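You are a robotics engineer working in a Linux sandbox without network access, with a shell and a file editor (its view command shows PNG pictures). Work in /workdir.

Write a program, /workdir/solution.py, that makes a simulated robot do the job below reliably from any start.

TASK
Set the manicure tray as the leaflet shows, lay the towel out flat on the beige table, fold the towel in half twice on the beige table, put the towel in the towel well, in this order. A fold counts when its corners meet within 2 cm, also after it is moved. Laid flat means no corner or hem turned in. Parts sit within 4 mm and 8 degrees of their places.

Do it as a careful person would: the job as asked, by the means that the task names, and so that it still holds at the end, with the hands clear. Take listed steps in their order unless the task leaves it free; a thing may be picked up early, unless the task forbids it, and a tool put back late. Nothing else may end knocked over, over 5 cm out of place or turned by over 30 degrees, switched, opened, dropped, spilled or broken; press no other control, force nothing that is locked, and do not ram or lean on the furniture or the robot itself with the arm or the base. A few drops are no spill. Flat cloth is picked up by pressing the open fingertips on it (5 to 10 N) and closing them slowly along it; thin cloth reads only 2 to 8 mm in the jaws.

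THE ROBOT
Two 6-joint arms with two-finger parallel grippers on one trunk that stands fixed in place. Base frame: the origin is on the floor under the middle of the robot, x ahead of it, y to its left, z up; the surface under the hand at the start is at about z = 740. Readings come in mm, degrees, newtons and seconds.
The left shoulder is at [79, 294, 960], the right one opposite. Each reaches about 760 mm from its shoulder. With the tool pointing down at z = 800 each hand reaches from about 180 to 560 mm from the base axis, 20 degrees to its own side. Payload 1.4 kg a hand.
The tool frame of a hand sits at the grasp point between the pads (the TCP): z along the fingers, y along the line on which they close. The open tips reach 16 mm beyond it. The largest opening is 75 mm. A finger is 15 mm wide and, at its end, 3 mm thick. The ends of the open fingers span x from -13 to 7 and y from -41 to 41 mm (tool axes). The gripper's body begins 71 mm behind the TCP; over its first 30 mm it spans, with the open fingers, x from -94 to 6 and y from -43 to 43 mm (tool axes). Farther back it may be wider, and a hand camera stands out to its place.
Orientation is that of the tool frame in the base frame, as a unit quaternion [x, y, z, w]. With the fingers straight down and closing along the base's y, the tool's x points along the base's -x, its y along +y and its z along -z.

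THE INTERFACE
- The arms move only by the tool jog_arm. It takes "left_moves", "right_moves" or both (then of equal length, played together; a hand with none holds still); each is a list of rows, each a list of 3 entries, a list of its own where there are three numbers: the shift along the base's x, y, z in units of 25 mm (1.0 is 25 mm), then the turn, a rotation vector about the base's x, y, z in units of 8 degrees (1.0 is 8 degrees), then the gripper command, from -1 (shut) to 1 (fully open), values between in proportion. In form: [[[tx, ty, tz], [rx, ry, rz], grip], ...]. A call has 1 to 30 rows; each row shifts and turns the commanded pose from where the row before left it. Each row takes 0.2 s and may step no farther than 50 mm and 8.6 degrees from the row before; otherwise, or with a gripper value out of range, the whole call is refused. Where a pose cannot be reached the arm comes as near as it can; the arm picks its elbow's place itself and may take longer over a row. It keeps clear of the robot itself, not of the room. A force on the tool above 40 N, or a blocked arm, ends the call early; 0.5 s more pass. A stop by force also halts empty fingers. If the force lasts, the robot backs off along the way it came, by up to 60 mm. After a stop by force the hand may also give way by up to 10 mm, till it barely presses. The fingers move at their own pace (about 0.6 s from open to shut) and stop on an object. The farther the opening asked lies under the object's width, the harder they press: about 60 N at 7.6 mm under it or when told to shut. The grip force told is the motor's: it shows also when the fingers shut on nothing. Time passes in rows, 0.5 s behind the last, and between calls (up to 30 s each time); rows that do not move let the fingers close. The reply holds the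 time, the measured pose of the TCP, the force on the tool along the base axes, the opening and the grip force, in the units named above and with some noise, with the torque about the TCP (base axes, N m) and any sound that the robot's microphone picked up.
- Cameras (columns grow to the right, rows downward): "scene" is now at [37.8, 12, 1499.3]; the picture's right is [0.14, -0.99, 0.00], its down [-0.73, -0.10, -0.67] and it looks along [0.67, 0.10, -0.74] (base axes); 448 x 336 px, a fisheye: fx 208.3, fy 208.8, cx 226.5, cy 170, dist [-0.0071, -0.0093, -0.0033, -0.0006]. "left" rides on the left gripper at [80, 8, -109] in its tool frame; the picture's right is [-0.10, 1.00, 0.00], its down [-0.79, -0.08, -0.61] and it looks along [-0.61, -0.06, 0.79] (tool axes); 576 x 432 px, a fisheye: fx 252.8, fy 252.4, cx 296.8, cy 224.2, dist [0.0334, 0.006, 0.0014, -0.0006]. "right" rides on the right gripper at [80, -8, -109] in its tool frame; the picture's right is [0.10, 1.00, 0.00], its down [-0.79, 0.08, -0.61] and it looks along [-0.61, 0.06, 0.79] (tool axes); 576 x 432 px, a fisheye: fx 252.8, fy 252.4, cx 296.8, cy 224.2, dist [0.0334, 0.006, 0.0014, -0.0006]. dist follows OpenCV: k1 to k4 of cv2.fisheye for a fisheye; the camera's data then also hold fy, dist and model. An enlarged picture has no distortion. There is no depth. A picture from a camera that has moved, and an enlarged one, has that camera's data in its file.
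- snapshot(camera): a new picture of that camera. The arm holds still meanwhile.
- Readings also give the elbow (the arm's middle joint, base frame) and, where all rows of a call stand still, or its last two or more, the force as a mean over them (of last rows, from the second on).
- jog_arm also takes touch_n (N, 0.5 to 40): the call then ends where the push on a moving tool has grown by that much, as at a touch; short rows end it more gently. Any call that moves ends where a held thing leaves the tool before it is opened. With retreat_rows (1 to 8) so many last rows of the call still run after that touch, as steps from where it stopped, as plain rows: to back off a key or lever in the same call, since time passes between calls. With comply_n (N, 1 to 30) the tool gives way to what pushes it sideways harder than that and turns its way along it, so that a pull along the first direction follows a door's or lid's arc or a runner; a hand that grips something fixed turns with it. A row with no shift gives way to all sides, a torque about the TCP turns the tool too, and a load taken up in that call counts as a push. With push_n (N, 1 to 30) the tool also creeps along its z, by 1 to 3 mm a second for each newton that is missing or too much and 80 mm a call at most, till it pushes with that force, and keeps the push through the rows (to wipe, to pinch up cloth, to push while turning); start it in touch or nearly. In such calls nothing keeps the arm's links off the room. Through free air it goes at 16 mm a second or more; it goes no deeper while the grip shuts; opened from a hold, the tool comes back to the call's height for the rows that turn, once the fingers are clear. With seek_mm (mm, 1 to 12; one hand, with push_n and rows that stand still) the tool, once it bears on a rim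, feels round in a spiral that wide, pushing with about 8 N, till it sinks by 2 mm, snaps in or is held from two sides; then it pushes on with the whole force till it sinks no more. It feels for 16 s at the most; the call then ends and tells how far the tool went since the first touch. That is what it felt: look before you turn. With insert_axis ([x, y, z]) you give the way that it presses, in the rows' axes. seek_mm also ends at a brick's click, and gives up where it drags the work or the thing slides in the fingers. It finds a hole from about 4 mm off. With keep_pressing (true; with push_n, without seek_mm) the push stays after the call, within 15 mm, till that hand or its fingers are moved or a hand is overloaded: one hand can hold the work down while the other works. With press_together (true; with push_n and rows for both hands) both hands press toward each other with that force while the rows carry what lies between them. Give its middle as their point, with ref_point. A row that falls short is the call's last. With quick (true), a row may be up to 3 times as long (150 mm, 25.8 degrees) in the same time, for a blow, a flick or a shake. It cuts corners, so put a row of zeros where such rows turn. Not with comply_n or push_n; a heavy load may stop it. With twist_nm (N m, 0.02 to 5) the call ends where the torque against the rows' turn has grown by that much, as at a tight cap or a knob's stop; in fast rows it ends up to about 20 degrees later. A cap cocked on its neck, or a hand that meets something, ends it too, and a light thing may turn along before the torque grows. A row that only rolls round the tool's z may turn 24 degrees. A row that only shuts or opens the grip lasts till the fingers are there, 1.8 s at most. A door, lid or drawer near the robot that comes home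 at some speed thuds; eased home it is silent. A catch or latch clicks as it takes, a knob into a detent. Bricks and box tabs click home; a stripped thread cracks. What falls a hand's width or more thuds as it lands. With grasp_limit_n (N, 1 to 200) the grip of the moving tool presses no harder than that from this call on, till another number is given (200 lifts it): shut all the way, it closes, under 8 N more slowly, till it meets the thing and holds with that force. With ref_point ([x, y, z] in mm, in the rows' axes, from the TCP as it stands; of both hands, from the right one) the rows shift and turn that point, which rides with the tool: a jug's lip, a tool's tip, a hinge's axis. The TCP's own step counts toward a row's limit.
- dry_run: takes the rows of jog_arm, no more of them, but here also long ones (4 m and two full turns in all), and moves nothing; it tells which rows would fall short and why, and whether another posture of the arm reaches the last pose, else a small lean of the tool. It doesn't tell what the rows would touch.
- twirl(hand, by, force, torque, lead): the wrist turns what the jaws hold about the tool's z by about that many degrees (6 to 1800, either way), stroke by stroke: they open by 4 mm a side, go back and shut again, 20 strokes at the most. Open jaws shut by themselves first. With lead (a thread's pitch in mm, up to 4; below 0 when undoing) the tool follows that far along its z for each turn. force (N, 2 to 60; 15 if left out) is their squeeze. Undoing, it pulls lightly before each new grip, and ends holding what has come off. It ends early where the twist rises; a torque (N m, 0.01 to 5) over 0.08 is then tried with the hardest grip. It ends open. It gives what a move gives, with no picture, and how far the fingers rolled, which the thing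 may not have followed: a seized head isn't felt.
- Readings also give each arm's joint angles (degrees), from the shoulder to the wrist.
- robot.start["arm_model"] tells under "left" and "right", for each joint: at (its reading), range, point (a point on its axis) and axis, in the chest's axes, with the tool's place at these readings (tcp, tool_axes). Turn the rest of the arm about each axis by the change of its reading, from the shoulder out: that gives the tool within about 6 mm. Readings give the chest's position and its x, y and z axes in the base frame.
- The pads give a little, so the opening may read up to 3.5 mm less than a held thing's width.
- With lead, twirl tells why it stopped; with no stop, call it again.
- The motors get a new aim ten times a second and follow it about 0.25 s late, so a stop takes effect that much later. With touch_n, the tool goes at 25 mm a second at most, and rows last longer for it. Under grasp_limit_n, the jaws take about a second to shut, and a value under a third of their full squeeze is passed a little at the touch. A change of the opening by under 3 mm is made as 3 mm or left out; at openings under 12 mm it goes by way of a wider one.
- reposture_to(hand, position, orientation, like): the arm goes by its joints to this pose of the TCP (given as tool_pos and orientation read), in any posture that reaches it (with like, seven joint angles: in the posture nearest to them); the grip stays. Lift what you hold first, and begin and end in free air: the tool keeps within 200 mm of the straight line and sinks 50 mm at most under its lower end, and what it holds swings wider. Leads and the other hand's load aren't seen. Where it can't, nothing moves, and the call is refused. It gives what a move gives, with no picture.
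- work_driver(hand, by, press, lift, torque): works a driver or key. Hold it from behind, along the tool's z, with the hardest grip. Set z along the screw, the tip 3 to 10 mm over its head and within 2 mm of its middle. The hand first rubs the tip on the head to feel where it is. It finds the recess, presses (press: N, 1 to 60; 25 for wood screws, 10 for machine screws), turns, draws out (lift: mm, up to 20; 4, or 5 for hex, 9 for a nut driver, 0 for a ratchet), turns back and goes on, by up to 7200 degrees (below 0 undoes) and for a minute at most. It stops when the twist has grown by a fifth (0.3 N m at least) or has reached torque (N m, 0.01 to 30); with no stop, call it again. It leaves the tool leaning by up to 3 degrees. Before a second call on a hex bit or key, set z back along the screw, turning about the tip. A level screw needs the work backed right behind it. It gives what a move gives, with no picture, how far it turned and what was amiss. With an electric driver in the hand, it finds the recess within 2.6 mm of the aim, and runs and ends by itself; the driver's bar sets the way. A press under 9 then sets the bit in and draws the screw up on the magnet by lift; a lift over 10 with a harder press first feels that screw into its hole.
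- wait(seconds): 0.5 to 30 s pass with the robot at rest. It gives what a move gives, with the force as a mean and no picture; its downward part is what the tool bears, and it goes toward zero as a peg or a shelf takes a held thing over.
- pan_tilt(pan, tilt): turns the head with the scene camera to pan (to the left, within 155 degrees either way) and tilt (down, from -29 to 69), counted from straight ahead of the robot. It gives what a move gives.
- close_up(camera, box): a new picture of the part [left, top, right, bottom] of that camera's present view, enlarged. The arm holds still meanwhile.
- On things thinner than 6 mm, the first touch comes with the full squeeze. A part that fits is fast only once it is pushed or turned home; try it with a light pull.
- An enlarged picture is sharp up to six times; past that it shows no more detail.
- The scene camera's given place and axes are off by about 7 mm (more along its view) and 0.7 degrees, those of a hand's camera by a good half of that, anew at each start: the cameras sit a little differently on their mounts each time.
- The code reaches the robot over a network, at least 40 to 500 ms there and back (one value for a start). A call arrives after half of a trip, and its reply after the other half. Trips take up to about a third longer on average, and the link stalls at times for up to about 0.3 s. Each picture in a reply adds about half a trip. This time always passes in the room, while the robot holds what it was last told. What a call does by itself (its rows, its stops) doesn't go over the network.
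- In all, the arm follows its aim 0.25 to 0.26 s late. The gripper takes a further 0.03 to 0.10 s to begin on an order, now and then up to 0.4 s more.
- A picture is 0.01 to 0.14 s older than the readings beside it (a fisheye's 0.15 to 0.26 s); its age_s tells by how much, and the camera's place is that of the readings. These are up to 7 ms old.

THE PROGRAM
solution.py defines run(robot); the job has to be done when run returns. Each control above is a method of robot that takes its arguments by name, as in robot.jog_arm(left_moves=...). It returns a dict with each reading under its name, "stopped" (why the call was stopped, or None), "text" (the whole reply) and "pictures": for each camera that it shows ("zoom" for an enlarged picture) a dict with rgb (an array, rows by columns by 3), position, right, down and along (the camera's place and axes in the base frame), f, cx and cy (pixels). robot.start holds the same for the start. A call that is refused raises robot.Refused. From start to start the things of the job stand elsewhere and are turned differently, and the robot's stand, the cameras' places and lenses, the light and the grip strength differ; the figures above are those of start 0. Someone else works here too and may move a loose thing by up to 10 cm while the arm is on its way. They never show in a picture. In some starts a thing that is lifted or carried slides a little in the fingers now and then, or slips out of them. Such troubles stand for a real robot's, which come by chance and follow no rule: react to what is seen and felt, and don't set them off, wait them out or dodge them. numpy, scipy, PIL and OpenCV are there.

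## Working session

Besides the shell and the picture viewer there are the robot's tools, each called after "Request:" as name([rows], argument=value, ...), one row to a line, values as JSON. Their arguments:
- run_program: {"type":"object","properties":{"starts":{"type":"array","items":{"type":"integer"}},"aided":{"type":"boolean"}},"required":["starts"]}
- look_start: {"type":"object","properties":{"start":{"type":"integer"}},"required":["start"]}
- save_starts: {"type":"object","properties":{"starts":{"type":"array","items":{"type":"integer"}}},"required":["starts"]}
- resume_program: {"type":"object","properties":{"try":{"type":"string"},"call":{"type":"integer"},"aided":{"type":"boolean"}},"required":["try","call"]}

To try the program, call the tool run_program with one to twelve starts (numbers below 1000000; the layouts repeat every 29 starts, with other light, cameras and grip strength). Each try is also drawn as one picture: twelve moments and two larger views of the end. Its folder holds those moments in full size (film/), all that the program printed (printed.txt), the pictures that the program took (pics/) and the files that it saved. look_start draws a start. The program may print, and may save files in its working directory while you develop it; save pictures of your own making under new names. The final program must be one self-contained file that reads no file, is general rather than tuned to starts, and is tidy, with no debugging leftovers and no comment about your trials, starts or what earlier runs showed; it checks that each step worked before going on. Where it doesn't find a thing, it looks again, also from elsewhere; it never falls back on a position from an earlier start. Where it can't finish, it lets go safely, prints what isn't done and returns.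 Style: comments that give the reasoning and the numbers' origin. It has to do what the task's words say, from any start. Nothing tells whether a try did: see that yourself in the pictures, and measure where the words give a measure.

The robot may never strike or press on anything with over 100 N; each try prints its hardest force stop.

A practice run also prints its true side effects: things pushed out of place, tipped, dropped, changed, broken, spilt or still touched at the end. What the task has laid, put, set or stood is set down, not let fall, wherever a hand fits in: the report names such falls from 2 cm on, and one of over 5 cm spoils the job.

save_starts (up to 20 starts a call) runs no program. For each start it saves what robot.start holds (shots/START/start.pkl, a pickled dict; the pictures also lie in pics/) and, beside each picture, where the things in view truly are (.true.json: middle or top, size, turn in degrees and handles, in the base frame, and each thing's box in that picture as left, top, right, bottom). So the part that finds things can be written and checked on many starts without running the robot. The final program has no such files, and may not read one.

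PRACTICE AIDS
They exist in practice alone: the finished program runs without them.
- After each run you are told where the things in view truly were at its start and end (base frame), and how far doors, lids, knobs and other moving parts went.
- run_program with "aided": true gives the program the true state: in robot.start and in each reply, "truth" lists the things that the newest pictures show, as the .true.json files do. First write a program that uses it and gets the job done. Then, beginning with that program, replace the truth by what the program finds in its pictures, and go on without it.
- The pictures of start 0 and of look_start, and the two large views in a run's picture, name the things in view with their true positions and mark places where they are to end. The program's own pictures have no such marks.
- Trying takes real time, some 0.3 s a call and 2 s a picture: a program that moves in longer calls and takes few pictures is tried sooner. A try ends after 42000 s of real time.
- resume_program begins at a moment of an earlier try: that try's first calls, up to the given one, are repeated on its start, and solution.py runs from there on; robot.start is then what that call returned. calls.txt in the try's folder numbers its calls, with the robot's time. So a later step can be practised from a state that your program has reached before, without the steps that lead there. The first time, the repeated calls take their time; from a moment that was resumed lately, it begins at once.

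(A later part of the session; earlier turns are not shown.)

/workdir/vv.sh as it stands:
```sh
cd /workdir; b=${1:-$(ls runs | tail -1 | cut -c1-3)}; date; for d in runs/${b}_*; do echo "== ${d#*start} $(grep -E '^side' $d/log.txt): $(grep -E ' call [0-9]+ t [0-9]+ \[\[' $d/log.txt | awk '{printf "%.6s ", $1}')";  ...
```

Request:
run_program(starts=[27,7,28,25,23,2,10,15,16,20,5,21], aided=true)

```text
start 27: the program ran to its end; ended at 733 s after 390 calls; force stops 0; side effects: none; picture: runs/086_start27/film.png
truly, at the start (base frame, mm): manicure tray middle [474.0, 87.0, 752.0], turned 167.0 degrees; hand lotion bottle middle [510.0, -317.0, 789.0], turned -122.0 degrees; cleanser bottle middle [662.0, -239.0, 773.0], turned 134.0 degrees; shine block middle [542.0, -227.0, 790.0], turned -79.0 degrees; salon file middle [573.0, -165.0, 805.0], turned -90.0 degrees; soaking cup middle [495.0, -163.0, 769.0], turned 79.0 degrees; cuticle cream jar middle [469.0, -470.0, 762.0], turned -138.0 degrees; dappen pot middle [322.0, -364.0, 758.0], turned -81.0 degrees; cuticle pusher middle [425.0, -245.0, 806.0], turned -90.0 degrees; towel middle [535.0, 285.0, 766.0], its own corners [[618.0, 357.0, 744.0], [541.0, 293.0, 743.0], [395.0, 209.0, 754.0], [563.0, 351.0, 743.0]], 26% lying open; beige table top [677.0, -340.0, 740.0], turned -90.0 degrees; towel well top [488.0, 148.0, 746.0], turned 167.0 degrees; manicure board middle [460.0, -205.0, 754.0], turned -90.0 degrees
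truly, at the end (base frame, mm): manicure tray middle [470.0, 62.0, 752.0], turned 167.0 degrees; hand lotion bottle middle [510.0, -317.0, 789.0], turned -122.0 degrees; cleanser bottle middle [662.0, -239.0, 773.0], turned 134.0 degrees; shine block middle [542.0, -227.0, 790.0], turned -79.0 degrees; salon file middle [573.0, -165.0, 805.0], turned -90.0 degrees; soaking cup middle [495.0, -163.0, 769.0], turned 79.0 degrees; cuticle cream jar middle [469.0, -470.0, 762.0], turned -138.0 degrees; dappen pot middle [322.0, -364.0, 758.0], turned -81.0 degrees; towel middle [451.0, 381.0, 743.0], its own corners [[301.0, 526.0, 745.0], [266.0, 280.0, 743.0], [599.0, 237.0, 743.0], [634.0, 485.0, 743.0]], 99% lying open; beige table top [677.0, -340.0, 740.0], turned -90.0 degrees; towel well top [484.0, 122.0, 746.0], turned 167.0 degrees

start 7: the program ran to its end; ended at 1127 s after 451 calls; force stops 0; side effects: none; picture: runs/086_start7/film.png
truly, at the start (base frame, mm): manicure tray middle [424.0, 35.0, 752.0], turned -157.0 degrees; hand lotion bottle middle [531.0, -418.0, 789.0], turned 126.0 degrees; cleanser bottle middle [388.0, -378.0, 755.0], turned 1.0 degrees; shine block middle [341.0, -256.0, 790.0], turned 56.0 degrees; salon file middle [523.0, -215.0, 805.0], turned -90.0 degrees; soaking cup middle [272.0, -341.0, 766.0], turned -170.0 degrees; cuticle cream jar middle [461.0, -367.0, 762.0], turned -144.0 degrees; dappen pot middle [293.0, -261.0, 766.0], turned -168.0 degrees; cuticle pusher middle [375.0, -295.0, 806.0], turned -90.0 degrees; towel middle [515.0, 238.0, 768.0], its own corners [[599.0, 310.0, 744.0], [519.0, 248.0, 743.0], [372.0, 165.0, 763.0], [547.0, 315.0, 751.0]], 23% lying open; beige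 table top [627.0, -390.0, 740.0], turned -90.0 degrees; towel well top [400.0, 92.0, 746.0], turned -157.0 degrees; manicure board middle [410.0, -255.0, 754.0], turned -90.0 degrees
truly, at the end (base frame, mm): manicure tray middle [432.0, 13.0, 752.0], turned -156.0 degrees; hand lotion bottle middle [531.0, -418.0, 789.0], turned 126.0 degrees; cleanser bottle middle [388.0, -378.0, 755.0], turned 1.0 degrees; shine block middle [341.0, -256.0, 790.0], turned 56.0 degrees; salon file middle [523.0, -215.0, 805.0], turned -90.0 degrees; soaking cup middle [272.0, -341.0, 766.0], turned -170.0 degrees; cuticle cream jar middle [461.0, -367.0, 762.0], turned -144.0 degrees; dappen pot middle [293.0, -261.0, 766.0], turned -168.0 degrees; cuticle pusher middle [375.0, -295.0, 806.0], turned -90.0 degrees; towel middle [432.0, 300.0, 754.0], its own corners [[527.0, 312.0, 746.0], [444.0, 354.0, 743.0], [358.0, 254.0, 743.0], [544.0, 349.0, 746.0]], 33% lying open; beige table top [627.0, -390.0, 740.0], turned -90.0 degrees; towel well top [407.0, 69.0, 746.0], turned -156.0 degrees

start 28: the program ran to its end; ended at 543 s after 267 calls; force stops 0; side effects: none; picture: runs/086_start28/film.png
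truly, at the start (base frame, mm): manicure tray middle [366.0, -61.0, 752.0], turned -75.0 degrees; hand lotion bottle middle [495.0, -481.0, 789.0], turned 80.0 degrees; cleanser bottle middle [542.0, -304.0, 782.0], turned -180.0 degrees; shine block middle [533.0, -418.0, 782.0], turned 84.0 degrees; salon file middle [471.0, -257.0, 805.0], turned -90.0 degrees; soaking cup middle [450.0, -409.0, 761.0], turned 78.0 degrees; cuticle cream jar middle [221.0, -294.0, 770.0], turned -29.0 degrees; dappen pot middle [296.0, -450.0, 758.0], turned -134.0 degrees; cuticle pusher middle [324.0, -339.0, 806.0], turned -90.0 degrees; towel middle [373.0, 169.0, 765.0], its own corners [[430.0, 266.0, 743.0], [367.0, 179.0, 743.0], [246.0, 63.0, 752.0], [378.0, 249.0, 757.0]], 27% lying open; beige table top [577.0, -440.0, 740.0], turned -90.0 degrees; towel well top [306.0, -77.0, 746.0], turned -75.0 degrees; manicure board middle [359.0, -298.0, 754.0], turned -90.0 degrees
truly, at the end (base frame, mm): manicure tray middle [368.0, -69.0, 752.0], turned -73.0 degrees; hand lotion bottle middle [495.0, -481.0, 789.0], turned 80.0 degrees; cleanser bottle middle [542.0, -304.0, 782.0], turned -180.0 degrees; shine block middle [533.0, -418.0, 782.0], turned 84.0 degrees; salon file middle [471.0, -257.0, 805.0], turned -90.0 degrees; soaking cup middle [450.0, -409.0, 761.0], turned 78.0 degrees; cuticle cream jar middle [221.0, -294.0, 770.0], turned -29.0 degrees; dappen pot middle [296.0, -450.0, 758.0], turned -134.0 degrees; towel middle [316.0, -82.0, 758.0], its own corners [[286.0, -177.0, 754.0], [287.0, -177.0, 762.0], [297.0, -171.0, 767.0], [294.0, -178.0, 749.0]], 27% lying open; towel well top [308.0, -87.0, 746.0], turned -73.0 degrees

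start 25: the program ran to its end; ended at 945 s after 429 calls; force stops 0; side effects: none; picture: runs/086_start25/film.png
truly, at the start (base frame, mm): manicure tray middle [508.0, -10.0, 752.0], turned -1.0 degrees; hand lotion bottle middle [351.0, -535.0, 789.0], turned 96.0 degrees; cleanser bottle middle [530.0, -276.0, 790.0], turned 29.0 degrees; shine block middle [528.0, -445.0, 752.0], turned 0.0 degrees; salon file middle [573.0, -265.0, 805.0], turned -90.0 degrees; soaking cup middle [312.0, -436.0, 761.0], turned -35.0 degrees; cuticle cream jar middle [379.0, -240.0, 770.0], turned 88.0 degrees; dappen pot middle [612.0, -430.0, 758.0], turned -22.0 degrees; cuticle pusher middle [425.0, -345.0, 806.0], turned -90.0 degrees; towel middle [517.0, 248.0, 763.0], its own corners [[613.0, 309.0, 744.0], [527.0, 258.0, 743.0], [357.0, 207.0, 747.0], [568.0, 321.0, 763.0]], 29% lying open; beige table top [678.0, -440.0, 740.0], turned -90.0 degrees; towel well top [507.0, -72.0, 746.0], turned -1.0 degrees; manicure board middle [460.0, -305.0, 754.0], turned -90.0 degrees
truly, at the end (base frame, mm): manicure tray middle [512.0, -37.0, 752.0], turned 0.0 degrees; hand lotion bottle middle [351.0, -535.0, 789.0], turned 96.0 degrees; cleanser bottle middle [530.0, -276.0, 790.0], turned 29.0 degrees; shine block middle [528.0, -445.0, 752.0], turned 0.0 degrees; salon file middle [573.0, -265.0, 805.0], turned -90.0 degrees; soaking cup middle [312.0, -436.0, 761.0], turned -35.0 degrees; cuticle cream jar middle [379.0, -240.0, 770.0], turned 88.0 degrees; dappen pot middle [612.0, -430.0, 758.0], turned -22.0 degrees; towel middle [419.0, 264.0, 746.0], its own corners [[525.0, 428.0, 744.0], [583.0, 184.0, 751.0], [278.0, 114.0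, 757.0], [456.0, 266.0, 748.0]], 72% lying open; beige table top [678.0, -440.0, 740.0], turned -90.0 degrees; towel well top [512.0, -99.0, 746.0], turned 0.0 degrees

start 23: the program ran to its end; ended at 941 s after 420 calls; force stops 0; side effects: none; picture: runs/086_start23/film.png
truly, at the start (base frame, mm): manicure tray middle [447.0, -110.0, 752.0], turned 94.0 degrees; hand lotion bottle middle [472.0, -544.0, 789.0], turned 45.0 degrees; cleanser bottle middle [474.0, -248.0, 767.0], turned 3.0 degrees; shine block middle [595.0, -433.0, 782.0], turned 70.0 degrees; salon file middle [523.0, -316.0, 805.0], turned -90.0 degrees; soaking cup middle [398.0, -305.0, 769.0], turned -140.0 degrees; cuticle cream jar middle [321.0, -356.0, 770.0], turned -57.0 degrees; dappen pot middle [405.0, -472.0, 758.0], turned -9.0 degrees; cuticle pusher middle [375.0, -395.0, 806.0], turned -90.0 degrees; towel middle [467.0, 146.0, 762.0], its own corners [[543.0, 227.0, 744.0], [473.0, 155.0, 743.0], [320.0, 69.0, 748.0], [493.0, 229.0, 750.0]], 30% lying open; beige table top [627.0, -490.0, 740.0], turned -90.0 degrees; towel well top [509.0, -106.0, 746.0], turned 94.0 degrees; manicure board middle [410.0, -355.0, 754.0], turned -90.0 degrees
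truly, at the end (base frame, mm): manicure tray middle [447.0, -110.0, 752.0], turned 94.0 degrees; hand lotion bottle middle [472.0, -544.0, 789.0], turned 45.0 degrees; cleanser bottle middle [474.0, -248.0, 767.0], turned 3.0 degrees; shine block middle [595.0, -433.0, 782.0], turned 70.0 degrees; salon file middle [523.0, -316.0, 805.0], turned -90.0 degrees; soaking cup middle [398.0, -305.0, 769.0], turned -140.0 degrees; cuticle cream jar middle [321.0, -356.0, 770.0], turned -57.0 degrees; dappen pot middle [405.0, -472.0, 758.0], turned -9.0 degrees; cuticle pusher middle [375.0, -395.0, 806.0], turned -90.0 degrees; towel middle [328.0, 172.0, 751.0], its own corners [[455.0, 200.0, 743.0], [337.0, 339.0, 761.0], [437.0, 98.0, 743.0], [289.0, 130.0, 770.0]], 46% lying open; beige table top [627.0, -490.0, 740.0], turned -90.0 degrees; towel well top [509.0, -106.0, 746.0], turned 94.0 degrees

start 2: the program ran to its end; ended at 997 s after 464 calls; force stops 0; side effects: none; picture: runs/086_start2/film.png
truly, at the start (base frame, mm): manicure tray middle [395.0, -58.0, 752.0], turned -5.0 degrees; hand lotion bottle middle [490.0, -350.0, 797.0], turned 58.0 degrees; cleanser bottle middle [382.0, -529.0, 782.0], turned 90.0 degrees; shine block middle [285.0, -410.0, 790.0], turned -176.0 degrees; salon file middle [466.0, -303.0, 805.0], turned -89.0 degrees; soaking cup middle [197.0, -516.0, 761.0], turned 81.0 degrees; cuticle cream jar middle [536.0, -460.0, 762.0], turned -140.0 degrees; dappen pot middle [444.0, -489.0, 758.0], turned -60.0 degrees; cuticle pusher middle [319.0, -385.0, 806.0], turned -89.0 degrees; towel middle [360.0, 171.0, 764.0], its own corners [[473.0, 206.0, 745.0], [372.0, 177.0, 743.0], [197.0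, 188.0, 755.0], [425.0, 215.0, 757.0]], 28% lying open; beige table top [577.0, -490.0, 740.0], turned -90.0 degrees; towel well top [390.0, -120.0, 746.0], turned -5.0 degrees; manicure board middle [354.0, -344.0, 754.0], turned -89.0 degrees
truly, at the end (base frame, mm): manicure tray middle [394.0, -88.0, 752.0], turned -4.0 degrees; hand lotion bottle middle [490.0, -350.0, 797.0], turned 58.0 degrees; cleanser bottle middle [382.0, -529.0, 782.0], turned 90.0 degrees; shine block middle [285.0, -410.0, 790.0], turned -176.0 degrees; salon file middle [466.0, -303.0, 805.0], turned -89.0 degrees; soaking cup middle [197.0, -516.0, 761.0], turned 81.0 degrees; cuticle cream jar middle [536.0, -460.0, 762.0], turned -140.0 degrees; dappen pot middle [444.0, -489.0, 758.0], turned -60.0 degrees; cuticle pusher middle [319.0, -385.0, 806.0], turned -89.0 degrees; towel middle [384.0, -139.0, 759.0], its own corners [[465.0, -191.0, 755.0], [464.0, -192.0, 762.0], [465.0, -177.0, 770.0], [468.0, -190.0, 749.0]], 25% lying open; beige table top [577.0, -490.0, 740.0], turned -90.0 degrees; towel well top [389.0, -150.0, 746.0], turned -4.0 degrees

start 10: the program ran to its end; ended at 795 s after 414 calls; force stops 0; side effects: none; picture: runs/086_start10/film.png
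truly, at the start (base frame, mm): manicure tray middle [421.0, -88.0, 752.0], turned -79.0 degrees; hand lotion bottle middle [588.0, -526.0, 789.0], turned -62.0 degrees; cleanser bottle middle [578.0, -263.0, 755.0], turned -74.0 degrees; shine block middle [342.0, -317.0, 790.0], turned -7.0 degrees; salon file middle [496.0, -290.0, 805.0], turned -83.0 degrees; soaking cup middle [285.0, -442.0, 766.0], turned 34.0 degrees; cuticle cream jar middle [556.0, -364.0, 767.0], turned -107.0 degrees; dappen pot middle [487.0, -487.0, 758.0], turned 48.0 degrees; cuticle pusher middle [358.0, -386.0, 806.0], turned -83.0 degrees; towel middle [487.0, 195.0, 761.0], its own corners [[583.0, 252.0, 746.0], [495.0, 203.0, 742.0], [325.0, 166.0, 751.0], [539.0, 282.0, 748.0]], 32% lying open; beige table top [627.0, -490.0, 740.0], turned -90.0 degrees; towel well top [360.0, -100.0, 746.0], turned -79.0 degrees; manicure board middle [388.0, -342.0, 754.0], turned -83.0 degrees
truly, at the end (base frame, mm): manicure tray middle [425.0, -116.0, 752.0], turned -74.0 degrees; hand lotion bottle middle [588.0, -526.0, 789.0], turned -62.0 degrees; cleanser bottle middle [578.0, -263.0, 755.0], turned -74.0 degrees; shine block middle [342.0, -317.0, 790.0], turned -7.0 degrees; salon file middle [496.0, -290.0, 805.0], turned -83.0 degrees; soaking cup middle [285.0, -442.0, 766.0], turned 34.0 degrees; cuticle cream jar middle [556.0, -364.0, 767.0], turned -107.0 degrees; dappen pot middle [487.0, -487.0, 758.0], turned 48.0 degrees; cuticle pusher middle [358.0, -386.0, 806.0], turned -83.0 degrees; towel middle [376.0, -123.0, 758.0], its own corners [[347.0, -214.0, 755.0], [349.0, -214.0, 761.0], [358.0, -215.0, 767.0], [348.0, -215.0, 749.0]], 26% lying open; beige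 table top [627.0, -490.0, 740.0], turned -90.0 degrees; towel well top [365.0, -133.0, 746.0], turned -74.0 degrees

start 15: the program ran to its end; ended at 503 s after 246 calls; force stops 0; side effects: none; picture: runs/086_start15/film.png
truly, at the start (base frame, mm): manicure tray middle [456.0, -40.0, 752.0], turned -102.0 degrees; hand lotion bottle middle [530.0, -504.0, 789.0], turned -154.0 degrees; cleanser bottle middle [588.0, -462.0, 782.0], turned 166.0 degrees; shine block middle [291.0, -218.0, 782.0], turned 171.0 degrees; salon file middle [573.0, -265.0, 805.0], turned -90.0 degrees; soaking cup middle [290.0, -340.0, 765.0], turned 88.0 degrees; cuticle cream jar middle [330.0, -469.0, 762.0], turned -130.0 degrees; dappen pot middle [623.0, -513.0, 758.0], turned -5.0 degrees; cuticle pusher middle [425.0, -345.0, 806.0], turned -90.0 degrees; towel middle [457.0, 189.0, 764.0], its own corners [[532.0, 274.0, 744.0], [463.0, 201.0, 743.0], [313.0, 115.0, 753.0], [486.0, 270.0, 750.0]], 27% lying open; beige table top [677.0, -440.0, 740.0], turned -90.0 degrees; towel well top [395.0, -27.0, 746.0], turned -102.0 degrees; manicure board middle [460.0, -305.0, 754.0], turned -90.0 degrees
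truly, at the end (base frame, mm): manicure tray middle [454.0, -59.0, 752.0], turned -100.0 degrees; hand lotion bottle middle [530.0, -504.0, 789.0], turned -154.0 degrees; cleanser bottle middle [588.0, -462.0, 782.0], turned 166.0 degrees; shine block middle [291.0, -218.0, 782.0], turned 171.0 degrees; salon file middle [573.0, -265.0, 805.0], turned -90.0 degrees; soaking cup middle [290.0, -340.0, 765.0], turned 88.0 degrees; cuticle cream jar middle [330.0, -469.0, 762.0], turned -130.0 degrees; dappen pot middle [623.0, -513.0, 758.0], turned -5.0 degrees; cuticle pusher middle [425.0, -345.0, 806.0], turned -90.0 degrees; towel middle [402.0, -45.0, 758.0], its own corners [[326.0, -105.0, 754.0], [331.0, -117.0, 759.0], [339.0, -117.0, 769.0], [336.0, -111.0, 749.0]], 26% lying open; beige table top [677.0, -440.0, 740.0], turned -90.0 degrees; towel well top [393.0, -48.0, 746.0], turned -100.0 degrees

start 16: the program ran to its end; ended at 1009 s after 501 calls; force stops 0; side effects: none; picture: runs/086_start16/film.png
truly, at the start (base frame, mm): manicure tray middle [414.0, -6.0, 752.0], turned -79.0 degrees; hand lotion bottle middle [270.0, -291.0, 797.0], turned 104.0 degrees; cleanser bottle middle [592.0, -247.0, 755.0], turned -90.0 degrees; shine block middle [439.0, -470.0, 782.0], turned 2.0 degrees; salon file middle [512.0, -210.0, 805.0], turned -90.0 degrees; soaking cup middle [504.0, -409.0, 761.0], turned 66.0 degrees; cuticle cream jar middle [289.0, -209.0, 770.0], turned -90.0 degrees; dappen pot middle [585.0, -328.0, 758.0], turned -136.0 degrees; cuticle pusher middle [365.0, -291.0, 806.0], turned -90.0 degrees; towel middle [384.0, 307.0, 763.0], its own corners [[495.0, 340.0, 745.0], [401.0, 313.0,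 743.0], [221.0, 313.0, 751.0], [448.0, 366.0, 752.0]], 28% lying open; beige table top [627.0, -390.0, 740.0], turned -90.0 degrees; towel well top [353.0, -18.0, 746.0], turned -79.0 degrees; manicure board middle [400.0, -251.0, 754.0], turned -90.0 degrees
truly, at the end (base frame, mm): manicure tray middle [415.0, -12.0, 752.0], turned -78.0 degrees; hand lotion bottle middle [270.0, -291.0, 797.0], turned 104.0 degrees; cleanser bottle middle [592.0, -247.0, 755.0], turned -90.0 degrees; shine block middle [439.0, -470.0, 782.0], turned 2.0 degrees; salon file middle [512.0, -210.0, 805.0], turned -90.0 degrees; soaking cup middle [504.0, -409.0, 761.0], turned 66.0 degrees; cuticle cream jar middle [289.0, -209.0, 770.0], turned -90.0 degrees; dappen pot middle [585.0, -328.0, 758.0], turned -136.0 degrees; towel middle [387.0, 369.0, 753.0], its own corners [[303.0, 422.0, 749.0], [307.0, 434.0, 760.0], [315.0, 422.0, 766.0], [303.0, 416.0, 743.0]], 27% lying open; beige table top [627.0, -390.0, 740.0], turned -90.0 degrees; towel well top [354.0, -25.0, 746.0], turned -78.0 degrees

start 20: the program ran to its end; ended at 669 s after 380 calls; force stops 0; side effects: none; picture: runs/086_start20/film.png
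truly, at the start (base frame, mm): manicure tray middle [403.0, -81.0, 752.0], turned -90.0 degrees; hand lotion bottle middle [260.0, -513.0, 789.0], turned -160.0 degrees; cleanser bottle middle [472.0, -444.0, 782.0], turned 25.0 degrees; shine block middle [578.0, -254.0, 752.0], turned -91.0 degrees; salon file middle [480.0, -262.0, 805.0], turned -93.0 degrees; soaking cup middle [233.0, -302.0, 769.0], turned 103.0 degrees; cuticle cream jar middle [334.0, -239.0, 770.0], turned 161.0 degrees; dappen pot middle [407.0, -491.0, 758.0], turned 145.0 degrees; cuticle pusher middle [328.0, -334.0, 806.0], turned -93.0 degrees; towel middle [388.0, 264.0, 763.0], its own corners [[501.0, 276.0, 743.0], [397.0, 267.0, 742.0], [236.0, 285.0, 750.0], [458.0, 327.0, 747.0]], 31% lying open; beige table top [577.0, -440.0, 740.0], turned -90.0 degrees; towel well top [341.0, -80.0, 746.0], turned -90.0 degrees; manicure board middle [365.0, -296.0, 754.0], turned -93.0 degrees
truly, at the end (base frame, mm): manicure tray middle [403.0, -81.0, 752.0], turned -90.0 degrees; hand lotion bottle middle [260.0, -513.0, 789.0], turned -160.0 degrees; cleanser bottle middle [472.0, -444.0, 782.0], turned 25.0 degrees; shine block middle [578.0, -254.0, 752.0], turned -91.0 degrees; salon file middle [480.0, -262.0, 805.0], turned -93.0 degrees; soaking cup middle [233.0, -302.0, 769.0], turned 103.0 degrees; cuticle cream jar middle [334.0, -239.0, 770.0], turned 161.0 degrees; dappen pot middle [407.0, -491.0, 758.0], turned 145.0 degrees; towel middle [344.0, -78.0, 759.0], its own corners [[391.0, -158.0, 761.0], [396.0, -158.0, 754.0], [393.0, -159.0, 749.0], [387.0, -157.0, 768.0]], 25% lying open; beige table top [577.0, -440.0, 740.0], turned -90.0 degrees; towel well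 top [341.0, -80.0, 746.0], turned -90.0 degrees

start 5: the program ran to its end; ended at 929 s after 465 calls; force stops 0; side effects: none; picture: runs/086_start5/film.png
truly, at the start (base frame, mm): manicure tray middle [424.0, -66.0, 752.0], turned 158.0 degrees; hand lotion bottle middle [599.0, -324.0, 789.0], turned -165.0 degrees; cleanser bottle middle [351.0, -320.0, 790.0], turned 54.0 degrees; shine block middle [454.0, -308.0, 790.0], turned 57.0 degrees; salon file middle [505.0, -312.0, 805.0], turned -90.0 degrees; soaking cup middle [295.0, -590.0, 761.0], turned 169.0 degrees; cuticle cream jar middle [403.0, -465.0, 760.0], turned 0.0 degrees; dappen pot middle [583.0, -477.0, 758.0], turned -157.0 degrees; cuticle pusher middle [357.0, -392.0, 806.0], turned -90.0 degrees; towel middle [467.0, 153.0, 764.0], its own corners [[565.0, 207.0, 745.0], [471.0, 163.0, 743.0], [314.0, 137.0, 744.0], [520.0, 223.0, 757.0]], 25% lying open; beige table top [627.0, -490.0, 740.0], turned -90.0 degrees; towel well top [447.0, -9.0, 746.0], turned 158.0 degrees; manicure board middle [392.0, -352.0, 754.0], turned -90.0 degrees
truly, at the end (base frame, mm): manicure tray middle [424.0, -87.0, 752.0], turned 156.0 degrees; hand lotion bottle middle [599.0, -324.0, 789.0], turned -165.0 degrees; cleanser bottle middle [351.0, -320.0, 790.0], turned 54.0 degrees; shine block middle [454.0, -308.0, 790.0], turned 57.0 degrees; salon file middle [505.0, -312.0, 805.0], turned -90.0 degrees; soaking cup middle [295.0, -590.0, 761.0], turned 169.0 degrees; cuticle cream jar middle [403.0, -465.0, 760.0], turned 0.0 degrees; dappen pot middle [583.0, -477.0, 758.0], turned -157.0 degrees; cuticle pusher middle [357.0, -392.0, 806.0], turned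 -90.0 degrees; towel middle [507.0, 206.0, 746.0], its own corners [[392.0, 102.0, 748.0], [470.0, 341.0, 750.0], [478.0, 360.0, 744.0], [390.0, 118.0, 745.0]], 53% lying open; beige table top [627.0, -490.0, 740.0], turned -90.0 degrees; towel well top [449.0, -31.0, 746.0], turned 156.0 degrees

start 21: the program ran to its end; ended at 996 s after 501 calls; force stops 0; side effects: none; picture: runs/086_start21/film.png
truly, at the start (base frame, mm): manicure tray middle [425.0, 67.0, 752.0], turned 172.0 degrees; hand lotion bottle middle [600.0, -325.0, 789.0], turned 86.0 degrees; cleanser bottle middle [436.0, -225.0, 790.0], turned 47.0 degrees; shine block middle [486.0, -198.0, 790.0], turned 84.0 degrees; salon file middle [518.0, -210.0, 805.0], turned -90.0 degrees; soaking cup middle [272.0, -392.0, 761.0], turned 17.0 degrees; cuticle cream jar middle [524.0, -438.0, 762.0], turned 9.0 degrees; dappen pot middle [311.0, -295.0, 766.0], turned -130.0 degrees; cuticle pusher middle [370.0, -289.0, 806.0], turned -90.0 degrees; towel middle [467.0, 304.0, 763.0], its own corners [[572.0, 350.0, 745.0], [476.0, 313.0, 743.0], [305.0, 295.0, 750.0], [524.0, 372.0, 749.0]], 28% lying open; beige table top [628.0, -390.0, 740.0], turned -90.0 degrees; towel well top [434.0, 128.0, 746.0], turned 172.0 degrees; manicure board middle [405.0, -250.0, 754.0], turned -90.0 degrees
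truly, at the end (base frame, mm): manicure tray middle [420.0, 37.0, 752.0], turned 172.0 degrees; hand lotion bottle middle [600.0, -325.0, 789.0], turned 86.0 degrees; cleanser bottle middle [436.0, -225.0, 790.0], turned 47.0 degrees; shine block middle [486.0, -198.0, 790.0], turned 84.0 degrees; salon file middle [518.0, -210.0, 805.0], turned -90.0 degrees; soaking cup middle [272.0, -392.0, 761.0], turned 17.0 degrees; cuticle cream jar middle [524.0, -438.0, 762.0], turned 9.0 degrees; dappen pot middle [311.0, -295.0, 766.0], turned -130.0 degrees; towel middle [426.0, 100.0, 759.0], its own corners [[514.0, 144.0, 757.0], [514.0, 140.0, 750.0], [517.0, 133.0, 749.0], [511.0, 134.0, 771.0]], 26% lying open; beige table top [628.0, -390.0, 740.0], turned -90.0 degrees; towel well top [428.0, 98.0, 746.0], turned 172.0 degrees
```

```bash
cd /workdir && ./vv.sh
```

```text
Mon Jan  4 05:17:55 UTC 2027
== 10 side -1: None turn_o lay_fl first_ second square square square square open_f lay_fl first_ second square square put_in square 
first_ fold1 err -1.9 True [11. 11.]
second e   1  -1 side [6 12 -5] end [-5 -6 -1] gap 18 [185 146] j 19  
square e  -1   0 side [7 10 -6] end [-4 -6 2] gap 18 [186 144] j 17  l yaw -20 tilt 20 from -18 to 12 z 0
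square e  -2  -5 side [7 10 -7] end [-3 -5 -7] gap 17 [186 144] j 19  l yaw -0 tilt 0 from -16 to 16 z 1
square e  -4  -2 side [7 9 -9] end [-4 -5 -3] gap 18 [188 143] j 18  l yaw -20 tilt 11 from -17 to 12 z -0
square e  -4  -4 side [8 10 -9] end [-4 -6 -6] gap 19 [188 143] j 19  l yaw -0 tilt 0 from -15 to 16 z 1
 pinch left [405.1 295.7] L 4 op 68.0 cost 0 yaw 3 tilt 0 -> 8.8
open_f fold1 err -6.2 False [5. 9.]
first_ fold1 err -1.2 True [ 9. 11.]
second e  -2   4 side [6 7 -5] end [-3 3 2] gap 12 [182 140] j 13  
square e  -5   2 side [6 3 -8] end [-3 1 1] gap 14 [184 138] j 12  l yaw -30 tilt 10 from -18 to 10 z 2
square e  -6   3 side [6 3 -9] end [-1 2 4] gap 16 [182 140] j 13  l yaw 0 tilt 0 from -15 to 15 z 1
put_in e  -0   0 side [8 9 -2] end [-2 -1 0] gap 11 [180 137] j 13 room [33 28] [10 11] skew 1 
TROUBLE cap
== 15 side -1: None turn_o lay_fl first_ second square square put_in square square 
first_ fold1 err 0.8 True [14. 17.]
second e  -5   3 side [12 3 0] end [-4 4 -2] gap 13 [178 139] j 13  
square e  -4   3 side [11 2 0] end [-4 4 -2] gap 11 [179 137] j 13  l yaw -30 tilt 21 from -18 to 10 z -1
square e  -5   6 side [12 3 -1] end [-2 6 3] gap 14 [178 139] j 14  l yaw -0 tilt 0 from -16 to 17 z 1
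put_in e  -1   7 side [15 8 6] end [-7 6 2] gap 17 [176 140] j 14 room [30 27] [16  9] skew -1 
square e  -5   9 side [7 1 -4] end [-3 9 6] gap 14 [177 139] j 13 room [28 30] [16  6] skew -2 l yaw 0 tilt 0 from -15 to 15 z 3
square e  -5   8 side [11 4 -4] end [-5 7 6] gap 18 [176 141] j 15 room [29 30] [16  6] skew -2 r yaw -0 tilt 0 from -14 to 15 z 2
== 16 side -1: None turn_o lay_fl first_ second square square square square open_f lay_fl first_ second square square square square open_f lay_fl first_ second 
first_ fold1 err -0.0 True [12. 14.]
second e   4  -8 side [11 15 4] end [-3 -5 -14] gap 16 [185 144] j 18  
square e  -2  -7 side [11 10 -2] end [-4 -5 -13] gap 16 [187 143] j 16  l yaw -20 tilt 20 from -17 to 13 z -3
square e  -3  -4 side [10 9 -4] end [-3 -3 -9] gap 15 [187 144] j 18  l yaw 0 tilt 0 from -19 to 16 z 1
square e  -4  -6 side [11 7 -5] end [-3 -7 -8] gap 17 [189 143] j 19  l yaw -20 tilt 10 from -17 to 13 z -3
square e  -3  -5 side [11 9 -4] end [-4 -5 -8] gap 16 [187 145] j 20  l yaw 0 tilt 0 from -16 to 16 z 1
 pinch left [391.  378.4] L 4 op 68.0 cost 0 yaw 4 tilt 0 -> 7.2
open_f fold1 err -4.6 False [ 9. 11.]
first_ fold1 err -2.0 True [ 7. 10.]
second e   1   3 side [7 14 -5] end [-2 -1 4] gap 20 [177 147] j 20  
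square e  -2   2 side [6 10 -8] end [-2 -2 3] gap 18 [178 147] j 20  l yaw -20 tilt 20 from -17 to 11 z -2
square e  -4   1 side [6 9 -10] end [-2 -1 2] gap 19 [176 148] j 21  l yaw 0 tilt 0 from -16 to 16 z 1
square e  -3   0 side [7 10 -9] end [-1 -3 2] gap 19 [180 146] j 19  l yaw -30 tilt 10 from -18 to 11 z -2
square e  -4   1 side [7 9 -10] end [-2 -2 1] gap 19 [179 146] j 19  l yaw 0 tilt 0 from -16 to 16 z 2
 pinch left [404.7 382.3] L 4 op 68.0 cost 0 yaw 2 tilt 0 -> 7.2
open_f fold1 err -6.0 False [6. 6.]
first_ fold1 err -0.4 True [ 8. 12.]
TROUBLE cap
== 2 side -1: None turn_o lay_fl first_ second square square square square open_f lay_fl first_ second square square square square put_in square square 
first_ fold1 err 1.2 True [13. 15.]
second e  10  -1 side [9 22 8] end [-6 -4 -5] gap 22 [184 146] j 19  
square e  10  -0 side [9 21 8] end [-7 -3 -5] gap 21 [183 145] j 18  l yaw -30 tilt 30 from -10 to 11 z 4
square e   9   3 side [9 21 6] end [-2 2 3] gap 21 [183 146] j 19  l yaw -0 tilt 20 from -15 to 17 z 1
square e   9   2 side [9 21 7] end [-3 1 1] gap 21 [182 145] j 18  l yaw -29 tilt 30 from -18 to 10 z 3
square e   9   5 side [9 21 6] end [-1 4 4] gap 21 [182 145] j 18  l yaw -0 tilt 10 from -15 to 17 z 2
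 pinch left [444.5 309.3] L 4 op 68.0 cost 0 yaw -3 tilt 0 -> 7.8
open_f fold1 err -1.9 False [ 9. 14.]
first_ fold1 err -4.1 True [ 7. 12.]
second e   7  -5 side [2 15 2] end [-2 -3 -9] gap 15 [184 142] j 19  
square e   3  -2 side [2 11 -4] end [-3 -1 -7] gap 16 [182 142] j 20  l yaw -30 tilt 29 from -19 to 11 z 2
square e   2  -2 side [2 10 -5] end [-2 -2 -4] gap 15 [181 143] j 19  l yaw -0 tilt 10 from -16 to 17 z 1
square e   0  -1 side [2 9 -7] end [-2 -2 -3] gap 16 [183 141] j 18  l yaw -20 tilt 20 from -16 to 12 z -1
square e  -1  -2 side [2 8 -8] end [-2 -2 -3] gap 16 [182 142] j 18  l yaw -0 tilt 10 from -16 to 17 z 1
put_in e  -4  -4 side [3 6 -11] end [-5 -6 -6] gap 17 [187 133] j 17 room [23 26] [5 3] skew -8 
square e  -6  -3 side [1 3 -13] end [-4 -6 -4] gap 16 [188 133] j 13 room [21 25] [5 2] skew -9 r yaw -0 tilt 0 from -14 to 15 z 2
square e  -6  -2 side [1 2 -13] end [-3 -4 -2] gap 15 [187 134] j 14 room [24 26] [5 2] skew -9 r yaw -10 tilt 1 from -4 to 13 z -2
== 20 side 1: None turn_o first_ second square square square square open_f lay_fl first_ second square square put_in square square square 
first_ fold1 err 2.6 True [16. 17.]
second e  13 -12 side [13 21 18] end [-8 -13 -19] gap 26 [196 139] j 21  
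square e   9 -12 side [13 17 14] end [-9 -15 -20] gap 24 [195 138] j 20  l yaw -0 tilt 1 from -13 to 17 z -3
square e  11 -10 side [15 19 17] end [-5 -10 -15] gap 23 [193 140] j 21  l yaw 0 tilt 0 from -16 to 16 z 1
square e   8 -10 side [13 16 14] end [-6 -11 -15] gap 20 [194 138] j 20  r yaw -0 tilt 0 from -14 to 17 z 3
square e  10  -8 side [15 18 16] end [-3 -8 -11] gap 20 [192 140] j 22  l yaw -0 tilt 0 from -15 to 17 z 1
 pinch left [394.2 143.1] L 4 op 68.0 cost 0 yaw -8 tilt 0 -> 8.2
open_f fold1 err 0.2 False [13. 18.]
first_ fold1 err 1.6 True [14. 17.]
second e   2  -1 side [11 9 6] end [-5 -2 -5] gap 12 [185 138] j 15  
square e   2  -1 side [10 9 5] end [-4 -2 -5] gap 10 [184 136] j 13  r yaw 0 tilt 0 from -14 to 15 z 2
square e   1  -3 side [10 8 5] end [-4 -3 -6] gap 10 [184 138] j 16  l yaw 0 tilt 0 from -16 to 16 z 1
put_in e   1  -5 side [14 10 5] end [-5 -6 -10] gap 15 [175 136] j 11 room [25 12] [14 24] skew -6 
square e  -1  -4 side [11 7 1] end [-6 -7 -7] gap 13 [174 136] j 12 room [26 11] [14 23] skew -6 r yaw 10 tilt 0 from -2 to 15 z -2
square e  -2  -1 side [12 7 1] end [-2 -2 -3] gap 12 [174 139] j 17 room [32 11] [13 23] skew -5 r yaw -0 tilt 30 from -12 to 14 z 2
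square e  -6  -0 side [3 -2 -6] end [-1 -1 -1] gap 9 [172 137] j 14 room [32 10] [13 21] skew -7 r yaw 10 tilt 1 from -6 to 14 z -3
== 21 side 1: None turn_o lay_fl smooth first_ lay_fl first_ second square square open_f lay_fl first_ second square square square square put_in square square 
first_ fold1 err -7.1 False [ 4. 10.]
first_ fold1 err -0.0 True [14. 20.]
second e   0   7 side [11 7 5] end [-8 8 -2] gap 17 [179 140] j 14  
square e   1   9 side [9 7 4] end [-8 8 1] gap 17 [177 140] j 13  l yaw -50 tilt 49 from -10 to 14 z 1
square e  -2   6 side [10 4 2] end [-10 3 -1] gap 14 [177 142] j 15  l yaw 0 tilt 0 from -15 to 16 z 1
 pinch left [407.5 284.8] L 4 op 68.0 cost 4 yaw -18 tilt 0 -> 7.6
open_f fold1 err -0.7 False [14. 16.]
first_ fold1 err -4.1 True [ 7. 14.]
second e   0  10 side [5 9 -4] end [-1 12 8] gap 15 [179 140] j 15  
square e   0  10 side [5 9 -4] end [-1 12 8] gap 15 [179 140] j 15  NOTAP
square e  -2   4 side [5 7 -6] end [-1 5 1] gap 14 [181 140] j 17  l yaw 0 tilt 0 from -16 to 16 z 1
square e  -2   4 side [5 7 -6] end [-1 5 1] gap 14 [181 140] j 17  NOTAP
square e  -1   2 side [5 8 -5] end [-3 1 -1] gap 13 [184 140] j 19  l yaw 0 tilt 0 from -13 to 17 z 1
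put_in e   2  -2 side [4 10 -1] end [-3 -2 -5] gap 11 [182 141] j 14 room [21 18] [14 17] skew -4 
square e   2  -3 side [6 10 0] end [-4 -5 -6] gap 11 [182 140] j 13 room [21 18] [14 17] skew -4 l yaw 0 tilt 0 from -4 to 16 z 3
TROUBLE cap
== 23 side 1: None turn_o lay_fl first_ second square square square square open_f lay_fl lay_fl draw_c lay_ac lay_ac turn_o 
first_ fold1 err 5.4 True [13. 21.]
second e  -4   3 side [10 3 -1] end [-6 1 0] gap 13 [178 140] j 13  
square e  -7   3 side [10 3 -6] end [-6 0 0] gap 17 [179 140] j 14  r yaw -40 tilt 20 from -21 to 10 z 3
square e  -7  -1 side [11 3 -5] end [-6 -3 -6] gap 16 [179 142] j 17  r yaw -10 tilt 0 from -15 to 15 z 2
square e  -7  -1 side [10 3 -6] end [-7 -2 -5] gap 16 [179 142] j 17  r yaw -20 tilt 10 from -18 to 13 z 3
square e  -5  -3 side [11 4 -3] end [-8 -6 -10] gap 14 [181 143] j 19  r yaw -10 tilt 0 from -15 to 14 z 3
 pinch left [393.3  93.4] L 4 op 68.0 cost 1 yaw -7 tilt 0 -> 7.7
open_f fold1 err 1.7 False [11. 20.]
Towel: the right hand got no cloth
lay_fl fold1 err 3.9 False [15. 24.]
Towel: the right hand took a whole bunch
TROUBLE cap
== 25 side -1: None turn_o lay_fl first_ second square square square square draw_c lay_ac turn_o draw_c lay_ac shift shift 
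first_ fold1 err 2.2 True [11. 14.]
second e   9  -4 side [9 20 7] end [-2 -2 -9] gap 20 [185 146] j 19  
square e   9  -4 side [9 20 8] end [-1 -1 -7] gap 20 [183 146] j 19  l yaw -40 tilt 31 from -16 to 9 z 1
square e  10  -3 side [9 21 7] end [-9 -7 -9] gap 22 [188 146] j 21  l yaw 0 tilt 20 from -17 to 19 z 1
square e   8  -4 side [9 21 4] end [-8 -6 -10] gap 22 [186 145] j 18  l yaw -40 tilt 20 from -20 to 10 z 1
square e   6  -2 side [8 19 2] end [-10 -6 -7] gap 20 [187 146] j 19  l yaw -0 tilt 10 from -15 to 19 z 1
 pinch left [361.5 375.5] L 4 op 59.0 cost 5 yaw -82 tilt 10 -> 3.8
TROUBLE cap
== 27 side -1: None shift turn_o lay_fl smooth first_ second square square square square open_f lay_fl smooth lay_fl smooth 
first_ fold1 err 1.7 True [11. 15.]
second e   9  -7 side [11 20 9] end [-2 -3 -12] gap 20 [182 147] j 20  
square e  10  -5 side [11 21 11] end [-1 -2 -9] gap 21 [182 146] j 19  l yaw -40 tilt 31 from -19 to 9 z 1
square e   8  -5 side [10 19 7] end [-2 -3 -9] gap 19 [182 147] j 20  l yaw 10 tilt 10 from -18 to 15 z 2
square e   8  -5 side [10 19 7] end [-2 -4 -9] gap 19 [185 145] j 18  l yaw -30 tilt 21 from -17 to 13 z -3
square e   7  -5 side [9 17 5] end [-3 -4 -9] gap 17 [185 143] j 19  l yaw 10 tilt 0 from -17 to 17 z 1
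 pinch left [394.8 438.9] L 4 op 68.0 cost 0 yaw 1 tilt 0 -> 7.2
open_f fold1 err -9.9 False [ 9. 13.]
TROUBLE cap
== 28 side -1: None turn_o lay_fl first_ second square square square put_in square square 
first_ fold1 err -1.2 True [ 9. 11.]
second e   1  -1 side [6 10 -2] end [-5 -2 -5] gap 12 [183 144] j 17  
square e   0  -0 side [5 9 -4] end [-5 0 -5] gap 14 [181 144] j 17  l yaw -20 tilt 30 from -16 to 12 z 1
square e  -1  -1 side [6 8 -5] end [-7 -4 -4] gap 13 [182 145] j 18  l yaw 0 tilt 10 from -16 to 15 z 1
square e  -3  -2 side [7 7 -6] end [-6 -5 -5] gap 13 [184 142] j 15  l yaw -20 tilt 21 from -17 to 14 z -1
put_in e  -2  -4 side [9 8 -4] end [-5 -6 -8] gap 13 [176 138] j 14 room [28 28] [15  7] skew -4 
square e  -2  -3 side [5 4 -4] end [-3 -5 -5] gap 9 [177 134] j 10 room [27 28] [15  3] skew -6 r yaw 0 tilt 1 from -17 to 14 z 1
square e  -3  -2 side [7 6 -5] end [-4 -4 -5] gap 13 [175 135] j 12 room [29 28] [15  4] skew -6 r yaw 0 tilt 0 from -10 to 16 z 1
== 5 side 1: None turn_o lay_fl first_ second square square square square draw_c lay_ac turn_o lay_fl first_ lay_fl first_ 
first_ fold1 err -4.8 True [11. 16.]
second e  11   0 side [10 21 11] end [-3 3 -5] gap 21 [181 148] j 21  
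square e  11   0 side [10 21 11] end [-3 3 -5] gap 21 [181 148] j 21  NOTAP
square e   9   3 side [9 19 8] end [-4 4 -1] gap 19 [179 151] j 24  l yaw 0 tilt 0 from -15 to 15 z 2
square e   9   3 side [9 19 8] end [-4 4 -1] gap 19 [179 151] j 24  NOTAP
square e   9   5 side [8 18 8] end [-3 5 1] gap 19 [179 151] j 24  l yaw -0 tilt 0 from -14 to 15 z 2
 pinch left [436.6 117.6] L 4 op 59.0 cost 1 yaw -111 tilt 0 -> 7.4
 pinch left [443.1 115.1] L 4 op 66.0 cost 2 yaw -111 tilt 0 -> 5.5
first_ fold1 err -10.0 False [3. 6.]
TROUBLE cap
== 7 side -1: None turn_o lay_fl draw_c lay_ac lay_ac shift shift draw_c draw_o draw_c lay_fl turn_o draw_c turn_o draw_c 
  STOP the arm stopped: stopped in row 8 (right hand): the held thing left the tool; the commanded pose is now the measured one [('left' [6.0 16.0 39.0 -73.0 65.0 73.0] {
Towel: the arm stopped: stopped in row 8 (right hand): the held thing left the tool; the commanded pose is now the measured one
  STOP the arm stopped: stopped in row 19 (left hand): the held thing left the tool; the commanded pose is now the measured one [('left' [-0.0 28.0 -32.0 -55.0 30.0 93.0]
Towel: the arm stopped: stopped in row 19 (left hand): the held thing left the tool; the commanded pose is now the measured one
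TROUBLE cap
```

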